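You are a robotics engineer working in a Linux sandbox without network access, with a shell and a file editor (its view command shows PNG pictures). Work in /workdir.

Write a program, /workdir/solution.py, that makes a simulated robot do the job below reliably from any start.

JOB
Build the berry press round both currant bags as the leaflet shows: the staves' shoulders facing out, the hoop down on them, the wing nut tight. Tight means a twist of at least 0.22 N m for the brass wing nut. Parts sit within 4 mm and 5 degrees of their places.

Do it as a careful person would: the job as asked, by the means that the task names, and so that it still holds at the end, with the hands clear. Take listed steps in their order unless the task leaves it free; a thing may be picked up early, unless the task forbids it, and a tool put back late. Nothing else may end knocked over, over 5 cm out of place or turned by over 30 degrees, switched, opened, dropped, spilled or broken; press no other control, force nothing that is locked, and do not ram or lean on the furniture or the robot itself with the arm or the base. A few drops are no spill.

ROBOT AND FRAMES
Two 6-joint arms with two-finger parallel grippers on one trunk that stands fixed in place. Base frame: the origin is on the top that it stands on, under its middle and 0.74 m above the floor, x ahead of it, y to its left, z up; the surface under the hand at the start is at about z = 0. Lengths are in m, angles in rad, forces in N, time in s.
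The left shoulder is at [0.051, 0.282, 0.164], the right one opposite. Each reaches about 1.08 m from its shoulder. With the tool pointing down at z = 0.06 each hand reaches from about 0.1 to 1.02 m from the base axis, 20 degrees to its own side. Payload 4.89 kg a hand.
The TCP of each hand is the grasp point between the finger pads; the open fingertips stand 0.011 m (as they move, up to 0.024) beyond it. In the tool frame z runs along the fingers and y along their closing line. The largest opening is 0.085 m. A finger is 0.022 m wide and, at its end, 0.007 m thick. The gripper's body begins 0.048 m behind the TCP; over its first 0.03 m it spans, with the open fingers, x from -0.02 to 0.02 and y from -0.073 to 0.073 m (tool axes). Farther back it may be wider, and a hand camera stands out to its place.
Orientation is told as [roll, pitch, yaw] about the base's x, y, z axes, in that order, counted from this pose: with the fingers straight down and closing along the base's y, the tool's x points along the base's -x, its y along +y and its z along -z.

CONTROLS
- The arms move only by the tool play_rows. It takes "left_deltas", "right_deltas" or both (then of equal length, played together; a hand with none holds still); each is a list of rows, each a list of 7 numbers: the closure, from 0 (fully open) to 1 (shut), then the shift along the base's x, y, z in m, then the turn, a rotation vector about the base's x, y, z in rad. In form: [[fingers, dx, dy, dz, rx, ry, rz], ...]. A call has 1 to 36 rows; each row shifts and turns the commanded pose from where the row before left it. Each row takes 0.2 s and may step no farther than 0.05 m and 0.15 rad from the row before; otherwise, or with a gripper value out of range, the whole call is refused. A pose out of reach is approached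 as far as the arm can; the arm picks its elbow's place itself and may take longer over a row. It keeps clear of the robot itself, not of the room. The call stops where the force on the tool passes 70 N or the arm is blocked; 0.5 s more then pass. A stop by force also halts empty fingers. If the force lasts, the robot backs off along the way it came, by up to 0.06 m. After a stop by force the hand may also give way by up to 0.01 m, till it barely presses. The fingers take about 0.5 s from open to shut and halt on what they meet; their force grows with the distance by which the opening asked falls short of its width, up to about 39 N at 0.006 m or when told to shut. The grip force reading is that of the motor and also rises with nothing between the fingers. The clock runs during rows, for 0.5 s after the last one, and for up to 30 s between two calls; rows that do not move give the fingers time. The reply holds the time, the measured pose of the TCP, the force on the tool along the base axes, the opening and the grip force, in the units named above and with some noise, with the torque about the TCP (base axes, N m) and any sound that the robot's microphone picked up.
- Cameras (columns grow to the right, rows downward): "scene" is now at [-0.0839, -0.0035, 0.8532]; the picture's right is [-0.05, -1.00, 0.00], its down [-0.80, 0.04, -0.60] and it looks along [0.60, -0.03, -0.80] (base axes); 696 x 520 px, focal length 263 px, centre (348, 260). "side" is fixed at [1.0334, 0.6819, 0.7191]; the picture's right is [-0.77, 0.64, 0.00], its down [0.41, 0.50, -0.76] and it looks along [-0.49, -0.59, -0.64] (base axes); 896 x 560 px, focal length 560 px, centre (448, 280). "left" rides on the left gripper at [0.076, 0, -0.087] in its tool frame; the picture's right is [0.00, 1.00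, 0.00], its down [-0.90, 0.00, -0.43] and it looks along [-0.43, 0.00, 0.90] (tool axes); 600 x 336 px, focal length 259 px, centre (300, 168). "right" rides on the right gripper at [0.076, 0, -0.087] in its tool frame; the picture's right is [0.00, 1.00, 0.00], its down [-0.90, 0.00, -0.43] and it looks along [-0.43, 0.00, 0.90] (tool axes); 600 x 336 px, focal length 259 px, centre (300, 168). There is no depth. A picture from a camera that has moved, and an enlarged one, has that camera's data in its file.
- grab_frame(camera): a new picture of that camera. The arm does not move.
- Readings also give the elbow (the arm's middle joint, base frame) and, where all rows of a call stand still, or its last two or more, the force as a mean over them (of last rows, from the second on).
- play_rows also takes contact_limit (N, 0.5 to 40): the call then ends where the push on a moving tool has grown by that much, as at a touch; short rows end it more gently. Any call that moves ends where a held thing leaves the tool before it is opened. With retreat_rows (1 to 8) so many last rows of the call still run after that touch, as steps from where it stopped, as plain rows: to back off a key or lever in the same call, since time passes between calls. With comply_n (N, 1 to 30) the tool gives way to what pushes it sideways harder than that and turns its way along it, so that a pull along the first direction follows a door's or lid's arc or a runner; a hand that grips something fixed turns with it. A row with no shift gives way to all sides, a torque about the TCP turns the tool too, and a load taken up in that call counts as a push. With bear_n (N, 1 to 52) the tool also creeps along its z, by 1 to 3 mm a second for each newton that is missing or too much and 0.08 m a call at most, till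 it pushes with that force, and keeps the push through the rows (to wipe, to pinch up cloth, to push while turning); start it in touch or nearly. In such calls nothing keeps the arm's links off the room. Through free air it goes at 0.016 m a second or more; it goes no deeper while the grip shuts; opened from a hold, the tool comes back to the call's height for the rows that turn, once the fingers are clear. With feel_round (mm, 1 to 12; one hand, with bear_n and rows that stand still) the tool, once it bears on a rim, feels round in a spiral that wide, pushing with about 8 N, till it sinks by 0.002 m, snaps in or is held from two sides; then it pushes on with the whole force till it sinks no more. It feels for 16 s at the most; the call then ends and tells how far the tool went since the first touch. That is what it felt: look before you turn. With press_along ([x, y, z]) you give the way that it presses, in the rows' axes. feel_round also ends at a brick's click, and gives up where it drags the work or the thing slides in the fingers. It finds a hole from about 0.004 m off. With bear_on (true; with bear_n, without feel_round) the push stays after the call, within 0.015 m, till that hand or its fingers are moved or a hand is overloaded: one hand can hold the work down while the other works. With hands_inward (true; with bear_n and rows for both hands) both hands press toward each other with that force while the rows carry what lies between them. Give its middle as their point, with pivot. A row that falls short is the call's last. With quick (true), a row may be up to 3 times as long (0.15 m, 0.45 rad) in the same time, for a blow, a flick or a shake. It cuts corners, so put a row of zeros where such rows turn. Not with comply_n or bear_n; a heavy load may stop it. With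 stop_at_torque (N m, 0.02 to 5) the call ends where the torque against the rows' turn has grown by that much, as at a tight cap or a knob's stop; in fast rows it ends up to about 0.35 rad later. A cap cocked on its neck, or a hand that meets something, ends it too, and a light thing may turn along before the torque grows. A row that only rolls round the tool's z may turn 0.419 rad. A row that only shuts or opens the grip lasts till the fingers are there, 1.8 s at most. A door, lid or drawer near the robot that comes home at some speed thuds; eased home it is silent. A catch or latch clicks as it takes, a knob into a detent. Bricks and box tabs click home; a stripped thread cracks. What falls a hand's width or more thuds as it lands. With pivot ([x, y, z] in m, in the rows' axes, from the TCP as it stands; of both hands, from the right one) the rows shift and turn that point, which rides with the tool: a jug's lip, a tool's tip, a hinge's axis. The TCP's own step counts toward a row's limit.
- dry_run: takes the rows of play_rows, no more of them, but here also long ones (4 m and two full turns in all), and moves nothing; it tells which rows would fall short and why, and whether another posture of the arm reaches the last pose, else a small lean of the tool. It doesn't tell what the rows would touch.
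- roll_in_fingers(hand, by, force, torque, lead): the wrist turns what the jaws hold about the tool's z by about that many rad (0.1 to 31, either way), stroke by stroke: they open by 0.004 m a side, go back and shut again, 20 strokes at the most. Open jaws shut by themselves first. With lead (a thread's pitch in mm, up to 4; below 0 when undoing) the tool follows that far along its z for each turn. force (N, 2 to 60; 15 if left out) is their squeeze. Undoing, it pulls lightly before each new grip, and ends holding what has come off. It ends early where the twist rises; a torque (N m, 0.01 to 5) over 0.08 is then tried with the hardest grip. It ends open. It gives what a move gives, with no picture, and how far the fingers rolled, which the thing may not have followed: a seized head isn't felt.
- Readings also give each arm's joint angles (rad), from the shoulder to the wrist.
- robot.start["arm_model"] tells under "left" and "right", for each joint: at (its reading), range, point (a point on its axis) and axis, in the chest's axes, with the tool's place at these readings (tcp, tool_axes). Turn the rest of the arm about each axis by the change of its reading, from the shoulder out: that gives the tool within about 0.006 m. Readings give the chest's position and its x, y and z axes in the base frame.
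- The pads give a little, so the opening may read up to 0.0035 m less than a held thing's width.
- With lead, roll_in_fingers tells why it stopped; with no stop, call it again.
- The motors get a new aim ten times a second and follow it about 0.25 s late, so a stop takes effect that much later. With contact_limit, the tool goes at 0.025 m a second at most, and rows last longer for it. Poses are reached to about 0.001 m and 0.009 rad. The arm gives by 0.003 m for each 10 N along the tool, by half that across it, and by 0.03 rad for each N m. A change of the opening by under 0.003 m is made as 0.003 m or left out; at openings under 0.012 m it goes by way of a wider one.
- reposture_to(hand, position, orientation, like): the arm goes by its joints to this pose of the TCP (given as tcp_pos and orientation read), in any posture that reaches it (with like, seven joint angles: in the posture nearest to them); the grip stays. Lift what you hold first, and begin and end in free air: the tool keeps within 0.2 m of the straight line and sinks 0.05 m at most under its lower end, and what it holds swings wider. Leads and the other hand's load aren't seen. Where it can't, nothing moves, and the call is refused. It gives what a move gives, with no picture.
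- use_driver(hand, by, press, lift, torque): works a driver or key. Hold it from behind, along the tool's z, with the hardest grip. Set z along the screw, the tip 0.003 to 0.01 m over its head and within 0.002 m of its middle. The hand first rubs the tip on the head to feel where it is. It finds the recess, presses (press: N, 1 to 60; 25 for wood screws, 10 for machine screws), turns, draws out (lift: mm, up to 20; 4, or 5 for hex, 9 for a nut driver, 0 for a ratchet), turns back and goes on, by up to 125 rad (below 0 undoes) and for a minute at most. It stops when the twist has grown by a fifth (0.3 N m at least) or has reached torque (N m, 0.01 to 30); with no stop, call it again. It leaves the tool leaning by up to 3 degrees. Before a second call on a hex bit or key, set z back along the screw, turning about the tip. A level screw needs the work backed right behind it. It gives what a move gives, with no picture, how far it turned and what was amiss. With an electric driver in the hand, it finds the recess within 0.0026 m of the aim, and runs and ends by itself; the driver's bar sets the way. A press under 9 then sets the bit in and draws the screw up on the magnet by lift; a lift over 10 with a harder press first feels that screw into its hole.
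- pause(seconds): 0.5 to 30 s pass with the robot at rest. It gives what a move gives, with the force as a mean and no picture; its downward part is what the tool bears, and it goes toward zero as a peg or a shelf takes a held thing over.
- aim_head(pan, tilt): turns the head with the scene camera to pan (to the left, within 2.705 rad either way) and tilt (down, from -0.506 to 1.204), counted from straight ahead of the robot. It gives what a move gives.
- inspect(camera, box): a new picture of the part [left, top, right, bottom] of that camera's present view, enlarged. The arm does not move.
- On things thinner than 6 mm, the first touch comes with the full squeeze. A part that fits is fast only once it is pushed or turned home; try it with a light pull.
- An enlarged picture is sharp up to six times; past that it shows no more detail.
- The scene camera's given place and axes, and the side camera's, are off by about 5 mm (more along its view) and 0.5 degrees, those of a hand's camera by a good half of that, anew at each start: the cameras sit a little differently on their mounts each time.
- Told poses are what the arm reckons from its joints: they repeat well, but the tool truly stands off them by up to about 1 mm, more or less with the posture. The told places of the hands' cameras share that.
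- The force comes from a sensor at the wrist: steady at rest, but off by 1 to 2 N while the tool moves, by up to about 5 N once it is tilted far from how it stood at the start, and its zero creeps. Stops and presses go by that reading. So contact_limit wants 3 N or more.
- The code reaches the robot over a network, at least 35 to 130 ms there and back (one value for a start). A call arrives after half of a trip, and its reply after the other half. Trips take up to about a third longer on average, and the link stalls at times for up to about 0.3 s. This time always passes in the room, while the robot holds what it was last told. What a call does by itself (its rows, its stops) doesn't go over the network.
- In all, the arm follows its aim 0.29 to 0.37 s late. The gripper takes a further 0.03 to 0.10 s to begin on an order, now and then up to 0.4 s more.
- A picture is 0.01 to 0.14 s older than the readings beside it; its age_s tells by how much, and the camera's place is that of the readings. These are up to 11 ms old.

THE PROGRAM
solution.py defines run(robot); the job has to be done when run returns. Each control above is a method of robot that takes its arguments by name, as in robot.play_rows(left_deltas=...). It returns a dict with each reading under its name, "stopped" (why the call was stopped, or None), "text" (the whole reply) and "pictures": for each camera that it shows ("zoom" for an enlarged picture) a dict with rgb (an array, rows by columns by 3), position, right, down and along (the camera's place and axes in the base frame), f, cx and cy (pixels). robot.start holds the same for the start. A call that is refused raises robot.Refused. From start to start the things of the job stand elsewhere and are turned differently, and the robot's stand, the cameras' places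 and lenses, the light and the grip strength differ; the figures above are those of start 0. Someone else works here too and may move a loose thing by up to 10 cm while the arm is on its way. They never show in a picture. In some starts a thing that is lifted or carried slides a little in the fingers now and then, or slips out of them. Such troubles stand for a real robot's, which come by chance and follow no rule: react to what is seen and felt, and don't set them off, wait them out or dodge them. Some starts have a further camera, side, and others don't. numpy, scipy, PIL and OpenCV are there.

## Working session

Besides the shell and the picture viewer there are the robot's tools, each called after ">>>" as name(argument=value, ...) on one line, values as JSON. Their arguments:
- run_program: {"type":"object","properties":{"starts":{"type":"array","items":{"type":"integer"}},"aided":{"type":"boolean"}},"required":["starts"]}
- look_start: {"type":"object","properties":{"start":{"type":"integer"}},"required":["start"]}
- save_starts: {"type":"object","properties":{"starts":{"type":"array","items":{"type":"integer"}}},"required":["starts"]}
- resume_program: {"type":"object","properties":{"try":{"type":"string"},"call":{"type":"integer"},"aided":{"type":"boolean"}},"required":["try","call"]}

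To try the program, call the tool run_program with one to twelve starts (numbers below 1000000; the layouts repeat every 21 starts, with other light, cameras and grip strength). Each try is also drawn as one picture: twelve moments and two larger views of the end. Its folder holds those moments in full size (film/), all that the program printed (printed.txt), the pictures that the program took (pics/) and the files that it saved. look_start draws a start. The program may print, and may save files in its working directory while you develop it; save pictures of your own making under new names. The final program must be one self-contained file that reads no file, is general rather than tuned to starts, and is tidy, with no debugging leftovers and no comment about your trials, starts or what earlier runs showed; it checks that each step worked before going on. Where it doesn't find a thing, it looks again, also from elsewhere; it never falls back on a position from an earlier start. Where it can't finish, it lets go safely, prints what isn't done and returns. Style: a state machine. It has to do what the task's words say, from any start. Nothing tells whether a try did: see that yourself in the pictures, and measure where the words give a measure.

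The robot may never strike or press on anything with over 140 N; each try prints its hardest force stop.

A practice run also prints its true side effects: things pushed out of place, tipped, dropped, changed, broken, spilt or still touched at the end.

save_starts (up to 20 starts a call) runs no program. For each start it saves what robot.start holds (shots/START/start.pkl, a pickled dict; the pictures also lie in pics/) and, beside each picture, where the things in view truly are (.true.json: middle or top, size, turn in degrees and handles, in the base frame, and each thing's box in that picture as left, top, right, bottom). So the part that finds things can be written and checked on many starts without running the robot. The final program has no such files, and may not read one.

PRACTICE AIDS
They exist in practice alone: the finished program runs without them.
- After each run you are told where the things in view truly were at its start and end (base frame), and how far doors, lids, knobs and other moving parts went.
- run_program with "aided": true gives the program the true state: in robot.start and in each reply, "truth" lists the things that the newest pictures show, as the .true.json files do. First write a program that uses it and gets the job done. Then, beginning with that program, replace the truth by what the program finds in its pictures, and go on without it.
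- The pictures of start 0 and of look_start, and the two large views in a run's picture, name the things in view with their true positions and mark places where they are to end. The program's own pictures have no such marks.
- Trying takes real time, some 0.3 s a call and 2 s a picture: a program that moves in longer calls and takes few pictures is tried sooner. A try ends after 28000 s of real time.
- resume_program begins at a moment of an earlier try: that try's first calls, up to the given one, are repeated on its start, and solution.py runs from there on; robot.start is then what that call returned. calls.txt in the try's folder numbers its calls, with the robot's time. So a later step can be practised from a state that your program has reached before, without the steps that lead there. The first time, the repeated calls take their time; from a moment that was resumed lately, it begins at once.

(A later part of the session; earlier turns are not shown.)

```bash
cd /workdir; cat dev/tail.py dev/lg.sh dev/ck.py dev/heldtest.py dev/exp.py; ls runs; nproc; free -g
```

```text
# ---- dev helpers
import os, pickle, time, json, signal
def _dog(*a): raise SystemExit('watchdog')
np.set_printoptions(precision=2, suppress=True, linewidth=200)
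CALLS, SHOWN, T0 = [0], [0], time.time()
def _fmt(v):
    if isinstance(v, (float, np.floating)): return f"{v:.3g}" if abs(v) < 100 else f"{v:.1f}"
    if isinstance(v, np.ndarray): return "[" + " ".join(_fmt(float(round(x, 3 if np.abs(v).max() < 0.8 else 1))) for x in v.ravel()) + "]"
    return str(v)
def note(*a, level=1):
    line = " ".join(_fmt(v) for v in a)
    with open("log.txt", "a") as f: f.write(f"{CALLS[0]:4d} {time.time() - T0:5.0f} {line}\n")
    if level == 0: print(line)
def show(name, view, things, others=()):
    im = view.rgb.copy(); its = items(things); occl = its + items([o for o in others if o not in things])
    for shape, frame in its:
        e = Edges(view, shape, frame, [o for o in occl if o[1] is not frame and o[0] is not BASE and o[0] is not RACK and o[0] is not TRAY])
        if len(e.own):
            for u, v in view.project(carry(frame, e.own)): cv2.circle(im, (int(u * 16), int(v * 16)), 10, (0, 255, 0), -1, cv2.LINE_AA, 4)
    cv2.imwrite(f"o{CALLS[0]:04d}_{name}.jpg", im[..., ::-1])
class Counting:
    def __init__(self, robot): self._r = robot
    def __getattr__(self, name):
        v = getattr(self._r, name)
        if not callable(v) or isinstance(v, type): return v
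        def call(*a, **k):
            CALLS[0] += 1
            signal.alarm(0)
            r = v(*a, **k)
            signal.alarm(400)
            if CALLS[0] > 2200 or time.time() - T0 > 5400: raise SystemExit("watchdog: too long")
            return r
        return call
_NAMES = {id(globals()[n]): n for n in "BASE RACK TRAY LEAFLET BEHIND".split()}
class _P(pickle.Pickler):
    def persistent_id(self, o):
        if isinstance(o, type) and o.__module__ == Job.__module__ and globals().get(o.__name__) is o: return ("global", o.__name__)
        if isinstance(o, Kind): return ("kind", o.name)
        if isinstance(o, Shape):
            if id(o) in _NAMES: return ("global", _NAMES[id(o)])
            for k in KINDS.values():
                if k.shape is o: return ("shape", k.name)
        if isinstance(o, Counting): return ("robot", "")
def checkpoint(job, tag=""):
    for t in job.things() + job.parts(): t._drawn_at, t._patches = None, {}
    with open(f"ck{CALLS[0]:04d}{tag}.pkl", "wb") as f: _P(f).dump(job.__dict__)
    note("checkpoint", tag, len(job.built))
def start(robot):
    proxy = Counting(robot); signal.signal(signal.SIGALRM, _dog)
    if robot.start.get("clock", 1) == 0:
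        job = Job(proxy); return job, job.make_room
    path, state = open("/workdir/dev/resume.txt").read().split()[:2]
    class U(pickle.Unpickler):
        def persistent_load(self, p):
            return {"kind": lambda: KINDS[p[1]], "shape": lambda: KINDS[p[1]].shape, "global": lambda: globals()[p[1]], "robot": lambda: proxy}[p[0]]()
        def find_class(self, m, n):
            return globals()[n] if n in ("Arm", "Thing", "Part", "Shape", "Solid", "Transfer", "Grasp", "View") else super().find_class(m, n)
    job = Job.__new__(Job); job.__dict__.update(U(open(path, "rb")).load())
    CALLS[0] = int(os.path.basename(path)[2:6])
    if os.path.exists("/workdir/dev/exp.py"): exec(open("/workdir/dev/exp.py").read(), globals())
    return job, getattr(job, state) if hasattr(job, state) else (lambda: globals()[state](job))
#!/bin/sh
# usage: lg.sh run from to [all]
f=$(ls -d /workdir/runs/$1*/log.txt | head -1)
if [ -n "$4" ]; then awk -v a=$2 -v b=$3 '$1>=a && $1<=b' $f | cut -c1-230; else grep -v "^ *[0-9]* *[0-9]*     " $f | grep -v checkpoint | awk -v a=$2 -v b=$3 '$1>=a && $1<=b' | cut -c1-190; fi
import sys
src=open('/workdir/solution.py').read()
exec(compile(src,'solution.py','exec'))
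def load_ck(path):
    class U(pickle.Unpickler):
        def persistent_load(self, p):
            return {"kind": lambda: KINDS[p[1]], "shape": lambda: KINDS[p[1]].shape, "global": lambda: globals()[p[1]], "robot": lambda: None}[p[0]]()
    job = Job.__new__(Job); job.__dict__.update(U(open(path, "rb")).load()); return job
def note(*a,level=1): print(" ".join(_fmt(v) for v in a))
import glob, re
def run_views(d):
    """call number -> View (with mount and hand), from a run folder"""
    rows={}; last=0
    for l in open(d+'/log.txt'):
        m=re.match(r'\s*(\d+)\s+\d+     (left|right) \d+ .* w ([\d.]+)',l)
        if m: rows[int(m[1])]=(m[2],float(m[3]))
        last=int(l.split()[0])
    pics=sorted((f for f in glob.glob(d+'/pics/*.json') if not os.path.basename(f).startswith('000')),key=lambda f:int(os.path.basename(f).split('_')[0]))
    first=min(rows); calls=[c for c in range(first,last+1) if c not in rows]
    job=load_ck(sorted(glob.glob(d+'/ck*.pkl'))[0])
    table=dict(zip(calls,pics))
    def get(c):
        f=table[c]; p=json.load(open(f)); p={k:np.array(v) if isinstance(v,list) else v for k,v in p.items()}
        p['rgb']=cv2.imread(f[:-4]+'png')[...,::-1]
        name,w=rows[max(r for r in rows if r<c)]
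        v=View(p,getattr(job,name).mount)
        tool=v.told@inverse(pose(LENS,np.column_stack([Y_AXIS,np.cross(SIGHT,Y_AXIS),SIGHT])))
        v.hand=[(fingers(round(w)),tool)]; v.tool=tool
        return v
    return get
_l=open('/workdir/dev/lib.py').read(); exec(_l[_l.index('def overlay'):])
sys.path.insert(0,'/workdir/dev')
from mont import mont
exec(open('/workdir/dev/ck.py').read())
def cases(d):
    get=run_views(d); cks=sorted(glob.glob(d+'/ck*.pkl')); lines=[l for l in open(d+'/log.txt')]
    for l in lines:
        if ' in hand' in l:
            c=int(l.split()[0]); nxt=[f for f in cks if int(os.path.basename(f)[2:6])>c]
            if nxt:
                job=load_ck(nxt[0]); yield c,get(c),job.part.kind,job.transfer.grasp
if __name__=='__main__':
  for c,v,kind,g in cases('/workdir/runs/015_start12'):
    if c not in (472,478): continue
    shape=kind.shape; tool=v.tool; held=inverse(g.frame); views=[v]
    swung=[tool @ PADS @ pose(axes=rot_y(a * DEG)) @ inverse(PADS) @ held for a in range(-32, 33, 2)]
    shifts = square_grid(15 * MM, MM, tool[:3, [0, 2]])
    slid = sorted((slide(views, shape, f, shifts, 0.6 * MM) for f in swung), key=first, reverse=True)
    def dd(f):
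        h=inverse(PADS)@inverse(tool)@f@g.frame@PADS; return np.r_[h[:3,3]/MM,turn_vector(h[:3,:3])/DEG].round(1)
    for s,f in slid[:6]:
        for give in (SLID,np.array([2*MM,MM,2*MM,3*DEG,5*DEG,2*DEG])):
            f2=fit(views,shape,f,reaches=(2,1.5,1,.7),give=give,axes=tool[:3,:3]); note(c,s,dd(f),edge_score(views,shape,f2),dd(f2))
def probe(job):
    arm = job.arm; arm.read(job.robot.start)
    def rest(tag):
        arm.play([[arm.closure, 0, 0, 0, 0, 0, 0]] * 3)
        note(tag, f"roll {arm.roll:.3f} z {arm.pose[2,3]/MM:.1f} Tz {arm.torque[2]:.2f}", arm.force, arm.torque[:2], arm.width / MM, arm.reply["clock"], level=0)
    for k in range(3): rest("still")
    print(arm.reply["text"])
    arm.roll_to(1.3, 0.145); rest("fast")
    for k in range(40):
        arm.roll_to(arm.roll - 0.03, 0.031); rest("step")
        if arm.torque[2] > 0.75: break
    for k in range(2): rest("still")
    job.held = None
    arm.set_width(0.046); rest("open")
    tool = arm.pose
    arm.move(shifted(tool, 0.05 * UP)); job.look_at_base(); 
    arm.move(tool, 0.05); arm.set_width(0); rest("shut")
    for k in range(25):
        arm.roll_to(arm.roll + 0.02, 0.021); rest("back")
002_start0
003_start0
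004_start0
005_start0
006_start2
007_start1
008_start17
009_start17
009_start18
010_start5
011_start0
011_start1
011_start12
011_start13
011_start14
011_start18
011_start2
011_start3
012_start0
013_start0
014_start0
015_start0
015_start12
016_start12
2
               total        used        free      shared  buff/cache   available
Mem:               3           0           3           0           0           3
Swap:              0           0           0
```

```bash
cd /workdir; ls runs/015_start12 | head -80; ls runs/015_start12/film; dev/lg.sh 015_start12 0 330 | head -120
```

```text
calls.txt
ck0091.pkl
ck0116.pkl
ck0140.pkl
ck0163.pkl
ck0186.pkl
ck0209.pkl
ck0232.pkl
ck0255.pkl
ck0279.pkl
ck0303.pkl
ck0327.pkl
ck0348.pkl
ck0369.pkl
ck0392.pkl
ck0413.pkl
ck0459.pkl
ck0510.pkl
ck0534.pkl
ck0558.pkl
ck0582.pkl
ck0607.pkl
ck0631.pkl
ck0657.pkl
ck0674nut.pkl
ck0743tight.pkl
ck0750.pkl
film
film.png
log.txt
o0053_stock.jpg
o0091_stock.jpg
o0098_approach.jpg
o0105_held.jpg
o0106_base.jpg
o0115_base.jpg
o0116_put.jpg
o0122_approach.jpg
o0129_held.jpg
o0130_base.jpg
o0139_base.jpg
o0140_put.jpg
o0146_approach.jpg
o0152_held.jpg
o0153_base.jpg
o0162_base.jpg
o0163_put.jpg
o0169_approach.jpg
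o0175_held.jpg
o0176_base.jpg
o0185_base.jpg
o0186_put.jpg
o0192_approach.jpg
o0198_held.jpg
o0199_base.jpg
o0208_base.jpg
o0209_put.jpg
o0215_approach.jpg
o0221_held.jpg
o0222_base.jpg
o0231_base.jpg
o0232_put.jpg
o0238_approach.jpg
o0244_held.jpg
o0245_base.jpg
o0254_base.jpg
o0255_put.jpg
o0261_approach.jpg
o0268_held.jpg
o0269_base.jpg
o0278_base.jpg
o0279_put.jpg
o0286_approach.jpg
o0292_held.jpg
o0293_base.jpg
o0302_base.jpg
o0303_put.jpg
o0309_approach.jpg
o0315_held.jpg
o0316_base.jpg
00_0s.png
01_33s.png
02_110s.png
03_182s.png
04_258s.png
05_367s.png
06_573s.png
07_783s.png
08_967s.png
09_1133s.png
10_1396s.png
11_1420s.png
  14    16 leaflet 0.83 [0.283 0.003] 3.05
  41    33 base 0.653 [0.459 0.003] 18.1
  53    47 mount right 6 [-0.5 1.3 -2.3] [-0.258 -0.337 -0.023] 0.926 [0.462 -0] 90.1
  53    68 stock right missing {'hoop': 1, 'board': 2, 'block': 2, 'nut': 1}
  79    89   base 0.727 [4 -2.3 3.4] -0.123
  91   102 mount left 6 [-0.2 -0.7 4.6] [0.233 0.213 0.011] 0.944 [0.464 0.001] 90.1
  91   113 stock left missing {}
  91   115 == bag 1 right [0.546 -0.234 0.044] merit 0.925 16 10 t 102.9
  95   124   seen 0.692 [-0.153 -0.128 -0.136] 0.461 tilt 1.28 z 8.11
  98   126   seen 0.741 [0 -0.9 0.1] 0.721 tilt 0.612 z 8.73
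 101   128   gripped -1.2 38.6 [-0.2 -0.4 1.3]
 105   136   in hand 0.824 0.745 [-0.03 0.524 0.481] [0.179 0.302 -0.041] 41.6
 106   136   base 0.925 [-1.7 -1.1 -0.1] 0.0384
 109   144   lowered [0.174 -0.41 0.467] [1.3 0.2 -2.1] [-0.06 0.19 0.09] True
 115   149   base 0.932 [-0.268 0.005 0.061] 0.00583
 116   149   seen 0.717 [0.524 0.062 0.31] 0.627 tilt 0.00438 z 31.3
 116   149   misfit 1.91 0.622
 116   151 == bag 0 right [0.551 -0.374 0.044] merit 0.5 16 3 t 205.4
 119   153   seen 0.636 [-0.682 -0.266 -0.059] 0.644 tilt 0.101 z 9.04
 122   155   seen 0.695 [-0.143 -0.155 -0.481] 0.201 tilt 0.146 z 8.49
 125   158   gripped -3.2 38.6 [-0.8 -0.5 3]
 129   166   in hand 0.649 0.581 [-0.2 -0.2 -0.9] [-0.087 -0.197 -0.079] 39.6
 130   166   base 0.935 [0.51 0.226 0.078] -0.0312
 133   172   lowered [-0.3 -0.6 0.9] [0.8 -0.6 -2.4] [0.04 0.1 0.04] True
 139   176   base 0.898 [-0.416 0.263 0.122] 0.02
 140   176   seen 0.691 [0.408 -0.05 0.257] 2.3 tilt 0.137 z 31.1
 140   176   misfit 1.27 2.32
 140   178 == stave 0 right [0.402 -0.193 0.057] merit 0.955 16 10 t 252.7
 143   180   seen 0.866 [0.179 0.019 -0.002] 0.223 tilt 0.119 z 9.15
 146   181   seen 0.893 [-0.007 -0.02 -0.048] 0.0359 tilt 0.1 z 9.1
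 149   183   gripped 0 38.6 [1.5 -0.2 0]
 152   189   in hand 0.83 0.744 [0.15 -0.628 0.474] [-0.281 0.074 0.081] 12
 153   189   base 0.881 [0.059 -0.665 0.051] 0.00246
 156   195   lowered [-0.222 0.252 -0.573] [1.1 -1.2 2.4] [0.16 0.21 0.05] True
 162   198   base 0.837 [0.093 -0.047 0.278] 0.0154
 163   198   seen 0.802 [0.227 -0.024 -0.183] 0.353 tilt 0.0906 z 30.8
 163   198   misfit 0.207 0.368
 163   199 == stave 9 right [0.352 -0.175 0.049] merit 0.7 16 10 t 292.7
 166   201   seen 0.865 [-0.066 -0.222 -0.033] 0.192 tilt 0.154 z 1.4
 169   202   seen 0.909 [0.235 0.025 -0.348] 0.156 tilt 0.123 z 1.06
 172   204   gripped 0 39.2 [0.9 -0.4 0.3]
 175   210   in hand 0.822 0.734 [0.729 0.376 0.361] [0.004 0.299 0.076] 12
 176   210   base 0.914 [0.323 0.203 -0.222] -0.0321
 179   215   lowered [0.308 0.348 -0.45] [-0.1 -1.1 0.4] [0.15 0.07 0] True
 185   219   base 0.913 [0.044 0.268 -0.127] -0.0128
 186   219   seen 0.811 [0.234 0.132 -0.011] 0.68 tilt 0.476 z 30.9
 186   219   misfit 0.486 0.671
 186   220 == stave 8 right [0.355 -0.223 0.049] merit 0.955 16 10 t 333.9
 189   222   seen 0.881 [-0.222 0.051 -0.012] 0.281 tilt 0.233 z 1.02
 192   223   seen 0.904 [-0.144 0.209 -0.61] 0.0503 tilt 0.224 z 0.415
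 195   225   gripped 0 38.6 [1.2 -1.5 -0.4]
 198   229   in hand 0.537 0.696 [1.6 0.3 6.1] [-0.3 0.5 1.5] 12
 199   230   base 0.894 [-0.021 -0.29 0.021] 0.0517
 202   234   lowered [0.736 -0.063 -0.236] [1.2 -0.2 0] [0.06 0.23 0.11] True
 208   238   base 0.877 [-0.292 0.217 0.124] -0.0594
 209   239   seen 0.802 [-0.9 -0.6 0.1] 0.96 tilt 0.0644 z 31.1
 209   239   misfit 0.394 1.02
 209   239 == stave 1 right [0.402 -0.249 0.057] merit 0.955 16 10 t 374.4
 212   242   seen 0.85 [0.142 0.082 0.002] 0.268 tilt 0.102 z 9.4
 215   243   seen 0.85 [-0.147 -0.37 0.134] 0.235 tilt 0.0824 z 9.54
 218   246   gripped 0 38.6 [0.9 -0.6 0.3]
 221   251   in hand 0.814 0.732 [-0.017 0.456 0.58] [0.127 -0.039 0.142] 12
 222   252   base 0.893 [-0.066 -0.009 0.162] 0.0445
 225   258   lowered [0.191 -0.296 0.005] [1.9 -0.5 2.2] [0.05 0.24 0.1] True
 231   261   base 0.868 [-0.009 -0.425 0.23] -0.0467
 232   261   seen 0.799 [0.148 -0.087 -0.168] 0.774 tilt 0.0319 z 30.8
 232   261   misfit 0.174 0.821
 232   262 == stave 2 right [0.467 -0.305 0.057] merit 0.955 16 10 t 414.5
 235   265   seen 0.772 [-0.326 -0.472 0.019] 0.101 tilt 0.215 z 9.26
 238   266   seen 0.818 [-0.117 -0.18 -0.734] 0.193 tilt 0.262 z 8.51
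 241   268   gripped 0 38.6 [-0.3 -0.7 0.7]
 244   273   in hand 0.61 0.693 [1.8 -0.6 7.9] [0.1 -0 -0.9] 12
 245   273   base 0.878 [0.236 0.342 0.152] 0.015
 248   278   lowered [0.018 0.217 -0.658] [1.5 -0.3 1.9] [0.01 0.21 0.11] True
 254   281   base 0.906 [0.013 0.136 0.18] 0.0174
 255   281   seen 0.832 [0.345 0.176 -0.423] 0.811 tilt 0.0794 z 30.6
 255   281   misfit 0.639 0.829
 255   282 == stave 7 right [0.494 -0.443 0.057] merit 0.955 16 10 t 459.4
 258   285   seen 0.87 [-0.128 -0.277 0.008] 0.493 tilt 0.159 z 8.74
 261   286   seen 0.881 [-0.3 -0.7 1.2] 0.327 tilt 0.161 z 9.88
 264   288   gripped 0 38.7 [1.6 0.5 0.5]
 268   294   in hand 0.796 0.767 [1.4 0.1 1.1] [0.15 -0.17 -0.068] 12
 269   294   base 0.879 [-0.325 -0.107 -0.02] -0.0484
 272   299   lowered [0.1 0.5 1.9] [-0.9 -0.8 1.5] [0.11 -0.08 -0.01] True
 278   302   base 0.825 [-0.267 -0.071 0.164] 0.197
 279   303   seen 0.797 [-0.2 -1.1 -0.2] 0.383 tilt 0.189 z 30.8
 279   303   misfit 0.523 0.233
 279   303 == stave 3 right [0.606 -0.431 0.057] merit 0.955 16 10 t 504.9
 283   307   seen 0.84 [-0.438 -0.458 0.01] 0.677 tilt 0.129 z 8.71
 286   309   seen 0.859 [0.185 -0.26 0.175] 0.129 tilt 0.0708 z 8.9
 289   310   gripped 0 38.9 [0.2 -1.2 0]
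 292   314   in hand 0.857 0.759 [-0.268 -0.424 0.427] [-0.003 -0.035 -0.102] 12
 293   314   base 0.852 [0.495 0.2 0.072] -0.146
 296   319   lowered [-0.088 0.131 -0.304] [1.4 -1.3 0.5] [0.12 0.16 0.07] True
 302   322   base 0.831 [-0.021 0.188 0.202] -0.0377
 303   322   seen 0.782 [0.308 0.21 -0.111] 0.294 tilt 0.0677 z 30.9
 303   322   misfit 0.347 0.258
 303   322 == stave 6 right [0.444 -0.125 0.043] merit 0.37 16 10 t 550.9
 306   324   seen 0.898 [0.078 -0.449 0.017] 0.166 tilt 49.7 z 0.859
 309   326   seen 0.906 [-0.117 -0.068 0.323] 0.0842 tilt 49.7 z 1.16
 312   327   gripped 0 39 [0.7 -0.4 1.1]
 315   331   in hand 0.835 0.747 [-1.5 -0.2 0.2] [-0.067 0.001 -0.177] 12
 316   331   base 0.825 [-0.012 -0.562 0.137] -0.0123
 320   338   lowered [-0.334 0.388 -0.218] [2.1 -0.2 2.3] [-0.05 0.32 0.15] True
 326   341   base 0.811 [0.121 0.422 0.063] 0.41
 327   342   seen 0.824 [0.528 0.46 -0.444] 0.274 tilt 0.0542 z 30.5
 327   342   misfit 0.796 0.152
 327   344 == stave None right [0.658 -0.104 0.009] merit 0.912 16 10 t 592.2
 330   347   seen 0.904 [0.123 -0.52 0.082] 0.39 tilt 90.5 z 0.104
```

View /workdir/start0/pics/000_side.png

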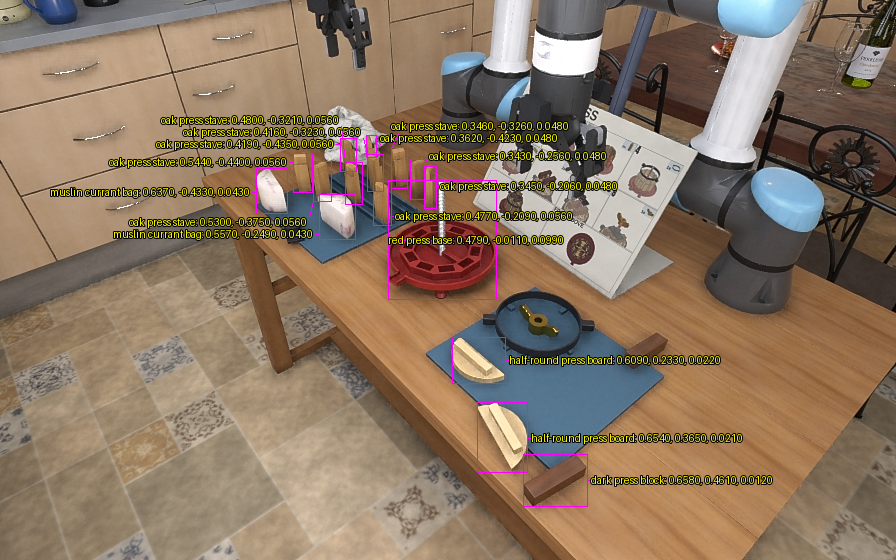

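```bash
cd /workdir; dev/lg.sh 015_start12 330 800 | head -150
```

```text
 330   347   seen 0.904 [0.123 -0.52 0.082] 0.39 tilt 90.5 z 0.104
 333   348   seen 0.934 [-0.023 -0.007 0.142] 0.287 tilt 90.2 z 0.389
 336   350   gripped 0 38.6 [1 -1.2 0.7]
 339   354   in hand 0.863 0.778 [0.045 -0.022 -0.691] [-0.036 -0.148 -0.159] 30
 342   357   lowered [0.7 -0 1.5] [-0.5 -0.2 1.2] [0.08 -0.07 0.01] True
 348   360   seen 0.892 [0.4 -0 1] 0.225 tilt 89.9 z 8.89
 348   361 == stave None right [0.531 -0.3 0.018] merit 0.839 16 10 t 628.3
 351   363   seen 0.782 [0.302 0.375 0.066] 0.08 tilt 89.9 z 9.01
 354   365   seen 0.796 [-0.079 -0.175 -0.153] 0.267 tilt 90 z 8.84
 357   367   gripped 0 38.6 [-0.6 -1.6 -0.1]
 360   372   in hand 0.795 0.698 [-1.5 0.2 0.6] [0.028 0.046 0.017] 30
 363   374   lowered [0.2 -0.1 1.5] [3.7 -0.9 3.4] [-0.2 0.37 0.48] True
 369   378   seen 0.893 [0.2 -0.6 1.1] 1.31 tilt 0.133 z 8.97
 369   379 == stave 4 right [0.516 -0.301 0.057] merit 0.955 16 10 t 662.1
 372   382   seen 0.895 [-0.379 -0.007 0.014] 0.813 tilt 0.169 z 8.98
 375   383   seen 0.895 [-0.119 0.134 -0.038] 0.0606 tilt 0.131 z 8.95
 378   385   gripped 0 38.7 [0.3 -1.1 2.2]
 381   390   in hand 0.851 0.766 [-0.075 -0.235 0.745] [-0.013 0.239 -0.046] 12
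 382   390   base 0.859 [-0.297 0.116 0.203] -0.409
 385   396   lowered [0.038 -0.112 -0.692] [0.4 -0.6 0] [0.09 0.17 0.02] True
 391   399   base 0.858 [0.063 0.096 0.258] -0.00833
 392   399   seen 0.779 [0.9 -0.3 0.3] 0.295 tilt 0.147 z 31.3
 392   399   misfit 0.648 0.288
 392   401 == stave None right [0.314 -0.268 0.01] merit 0.912 16 10 t 706.4
 395   404   seen 0.93 [-0.073 0.099 0.036] 0.0349 tilt 89.8 z 0.996
 398   405   seen 0.914 [-0.125 -0.183 0.516] 0.506 tilt 90.2 z 1.54
 401   407   gripped 0 38.8 [0.4 -1 0.5]
 404   412   in hand 0.885 0.8 [-0.63 0.307 -0.08] [0.014 -0.12 0.093] 30
 407   416   lowered [0.7 -0.1 1.2] [0.3 -1.4 1.5] [0.21 0.03 0] True
 413   419   seen 0.685 [-1.5 -0.7 0] 0.982 tilt 90.3 z 7.9
 413   420 == stave None right [0.529 -0.301 0.017] merit 0.839 16 10 t 743.8
 416   422   seen 0.615 [-0.539 0.196 0.078] 0.221 tilt 90.3 z 7.93
 419   423   seen 0.583 [-1.5 0 1.1] 0.264 tilt 90.3 z 8.94
 422   425   gripped 0 38.5 [-0.6 -1.7 0.5]
 425   429   in hand 0.654 0.728 [-5.2 -0.1 0.1] [-0 8.1 0.3] 30
 428   432   lowered [-0.306 -0.401 0.507] [3.7 -0.2 3.6] [-0.26 0.3 0.48] True
 432   434 no route right [0.466 -0.303 0.15]
 432   434 no route right [0.536 -0.343 0.15]
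 432   435 no route right [0.501 -0.323 0.15]
 432   435 !! Setback there is no way up
 459   452   base 0.858 [-0.336 -0.148 0.3] 0.00468
 459   452   audit bag 1 0.673
 459   452   audit bag 0 0.613
 459   452   audit stave 0 0.752
 459   452   audit stave 9 0.761
 459   452   audit stave 8 0.774
 459   452   audit stave 1 0.77
 459   452   audit stave 2 0.768
 459   452   audit stave 7 0.743
 459   452   audit stave 3 0.745
 459   452   audit stave 6 0.766
 459   453   audit stave 4 0.716
 459   456   again stave 0.845
 459   457   again plate 0.831
 459   458 stock right missing {}
 459   458 == stave 5 right [0.515 -0.3 0.057] merit 0.955 16 10 t 795.6
 462   463   seen 0.893 [-0.074 -0.516 0.012] 0.0487 tilt 0.167 z 9.14
 465   465   seen 0.889 [0.083 -0.195 -0.723] 0.148 tilt 0.216 z 8.39
 468   468   gripped 0 38.6 [0.4 -1.8 2.5]
 472   476   in hand 0.426 0.416 [-0.214 -0.119 0.172] [0.033 0.075 -0.156] 12
 473   477   base 0.852 [0.686 0.17 0.02] 0.00893
 476   482   lowered [0.5 -0.2 26] [-1 -1.1 0.5] [0.19 -0.12 -0.05] True
 478   486   in hand 0.431 0.392 [-0.66 0.007 -0.232] [0.076 0.016 -0.316] 12
 479   487   base 0.857 [-0.25 0.052 -0.034] 0.00468
 482   492   lowered [0.1 0.6 26.4] [-1 -0.6 0.2] [0.1 -0.08 -0.05] True
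 486   497   felt [2.6 -0.3 26.6] [-0.5 -0.9 0.3] [0.13 -0.02 -0.04]
 490   501   felt [1.5 2 26.5] [-0.6 -1.3 0.3] [0.18 -0.04 -0.06]
 494   506   felt [-0.1 1.7 26] [0.1 -1.3 0.2] [0.22 -0.02 -0.09]
 498   511   felt [-1.6 0 25.9] [-0.5 -0.4 0.5] [0.11 -0.06 -0.03]
 503   518   felt [0.1 -2.2 10.4] [-0.3 -0.9 1.1] [0.18 0.02 -0.07]
 509   523   base 0.835 [-0.223 -0.392 0.203] -0.00179
 510   523   seen 0.792 [-0.9 1.2 -0.4] 0.234 tilt 0.231 z 30.5
 510   523   misfit 0.501 0.234
 510   524 == hoop 0 left [0.462 0.244 0.025] merit 0.955 16 10 t 157.4
 514   532   seen 0.893 [-0.546 -0.699 0.063] 0.209 tilt 0.163 z 16.8
 517   534   seen 0.859 [-0.016 0.185 -0.24] 0.0776 tilt 0.146 z 16.6
 520   537   gripped 0 39.6 [0.6 -0.4 -0.2]
 523   543   in hand 0.572 0.481 [-0.068 -0.339 -0.408] [-0.133 0.116 -0.045] 14
 524   544   base 0.866 [1.7 1.3 -0.1] 0.1
 527   553   lowered [0.577 -0.39 0.232] [0 -0.5 0] [0.01 0.05 0.01] True
 533   557   base 0.876 [-0.214 -0.134 0.068] -0.0731
 534   558   seen 0.861 [0.9 1 0.3] 0.115 tilt 0.0529 z 105.2
 534   558   misfit 1.95 0.183
 534   561 == board 1 left [0.65 0.226 0.023] merit 0.437 16 3 t 939.1
 537   566   seen 0.889 [-0.47 -0.557 -0.094] 0.0764 tilt 9.91 z 0.722
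 540   568   seen 0.924 [0.005 0.052 -0.378] 0.0729 tilt 9.86 z 0.416
 543   570   gripped 0 38.5 [0 -0.5 0.3]
 547   579   in hand 0.843 0.426 [0 1.3 -0.1] [-0.028 -0.103 0.318] 14
 548   580   base 0.863 [0.4 -0.8 -0.2] 0.79
 551   589   lowered [-0.196 0.194 -0.545] [0.2 0 0.8] [0.05 0.01 0] True
 557   594   base 0.8 [-0.061 0.091 -0.118] -0.822
 558   594   seen 0.878 [0.5 0.1 -0.9] 0.356 tilt 0.136 z 100
 558   594   misfit 1.46 1.16
 558   596 == board 0 left [0.595 0.462 0.021] merit 0.413 16 3 t 988.6
 561   600   seen 0.838 [0.227 -0.427 -0.285] 0.373 tilt 7.69 z 0.614
 564   602   seen 0.88 [-0.156 -0.724 -0.737] 0.363 tilt 8.02 z -0.36
 567   605   gripped 0 38.3 [-0.5 -1.2 1]
 571   616   in hand 0.739 0.552 [-1 -1 -0.6] [-0.155 0.547 -0.579] 14
 572   617   base 0.793 [-0.1 1.2 0.1] -0.742
 575   626   lowered [0.411 -0.426 -0.118] [0.3 0.1 0.3] [0.04 0.05 0.03] True
 581   631   base 0.832 [0.052 -0.229 0.178] 0.821
 582   631   seen 0.845 [0.8 -0.3 -0.1] 0.785 tilt 0.298 z 100.7
 582   631   misfit 0.75 1.58
 582   633 == block 0 left [0.464 0.364 0.021] merit 0.668 16 10 t 1037.5
 583   635 no route left [0.494 0.314 0.14]
 585   639   seen 0.857 [-0.508 -0.326 -0.076] 0.1 tilt 0.603 z 8.49
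 588   641   seen 0.837 [-0.632 -0.293 -0.556] 0.574 tilt 0.662 z 7.57
 591   644   gripped 0 38.8 [0.4 -0.8 0.1]
 595   655   in hand 0.811 0.745 [-0.5 -0.2 0.9] [-0.006 0.059 -0.131] 24
 596   656   base 0.879 [-0.214 -0.629 -0.138] -0.0119
 600   666   lowered [0.6 -0.3 -1.2] [1.2 -0.2 6.9] [0.1 0.51 -0.03] False
 606   672   base 0.871 [-0.099 0.157 -0.138] 0.0251
 607   672   seen 0.851 [0.2 0.3 -0.9] 0.654 tilt 0.635 z 127.6
 607   672   misfit 0.977 0.661
 607   673 == block 1 left [0.369 0.438 0.019] merit 0.907 16 10 t 1087.9
 611   679   seen 0.888 [0.195 0.218 -0.064] 0.122 tilt 8.55 z 0.257
 614   682   seen 0.873 [0.057 -0.212 -0.624] 0.158 tilt 8.47 z -0.293
 617   684   gripped 0 38.4 [0 -0.6 0.4]
 620   692   in hand 0.577 0.681 [3.2 -0.1 0.9] [-0.1 2.2 -0.3] 24
 621   693   base 0.823 [0.303 -0.349 -0.194] -0.233
 624   700   lowered [0.228 0.239 -0.263] [-0.9 -0.6 1.1] [0.08 -0.15 0.03] True
 630   705   base 0.839 [-0.459 0.251 -0.201] 0.165
 631   706   seen 0.785 [-0.116 -0.042 -0.754] 0.12 tilt 0.0827 z 128.2
 631   706   misfit 1.15 0.265
 631   707 == plate 0 right [0.66 -0.265 0.016] merit 1.01 16 10 t 897.9
 635   715   seen 0.818 [0.285 -0.503 -0.131] 0.448 tilt 7.57 z 1.18
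 638   718   seen 0.849 [0.16 -0.076 0.137] 0.266 tilt 7.4 z 1.46
 641   721   gripped -1.6 37.9 [-0.2 -1.2 3.1]
 645   732   in hand 0.818 0.736 [-0.238 0.071 0.181] [-0.026 0.029 0.07] 30.4
 646   732   base 0.796 [-1.3 -0.7 0.1] -0.072
 650   744   lowered [-0.446 -0.309 0.125] [0.5 -1.8 -1.2] [0.25 0.11 0] True
 656   749   base 0.846 [0.154 -0.141 -0.096] 0.167
 657   749   seen 0.766 [0.483 0.268 -0.205] 0.383 tilt 0.189 z 152.7
 657   749   misfit 0.223 0.535
 657   750 == nut 0 left [0.462 0.244 0.025] merit 0.774 16 10 t 1139.9
 661   755   seen 0.859 [-0.702 -0.16 0.099] 0.227 tilt 0.232 z 8.74
 664   757   seen 0.874 [0.135 0.08 -0.17] 0.358 tilt 0.29 z 8.55
 667   761   gripped -1.6 38.7 [-1.2 -0.7 0.1]
 670   768   in hand 0.848 0.755 [1.2 -1.1 0] [-0.084 -0.027 -0.128] 30.4
 671   768   base 0.813 [1.5 1.3 -0.2] 0.0205
 674   773   lowered [-0.2 0.2 -4.8] [0 -0.6 -2.1] [0.06 0.01 0.01] False
 681   794   seen 0.847 [0.433 -0.61 0.038] 0.502 tilt 0.699 z 179.8
 686   806   stroke 1 [462.1 1.1 178.2] -2.9 [-3.4 -0.1 2.8] [0.14 0.02 0.05] None
 690   811   seen 0.576 [2.1 -0.5 0.1] 0.792 tilt 0.735 z 178.1
 695   822   stroke 2 [460.5 1.6 176.7] -2.9 [-14.6 -1.7 4.1] [0.35 0.24 0.03] None
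 699   827   seen 0.553 [2.4 -0.5 0] 1.5 tilt 1.16 z 176.4
 704   840   stroke 3 [462.5 1.5 175.0] -2.9 [-3.5 -3.1 1.8] [0.14 -0.02 0.06] None
 708   845   seen 0.565 [0.664 -0.379 0.062] 0.314 tilt 1.19 z 174.7
 713   864   stroke 4 [462.3 -1.6 173.9] 0.0259 [-4.1 -3.3 4] [0.15 0 0.04] None
 714   883   stroke 4 [461.2 1.9 173.1] -2.85 [-6.4 -3.6 2.1] [0.41 0.23 0.07] None
```

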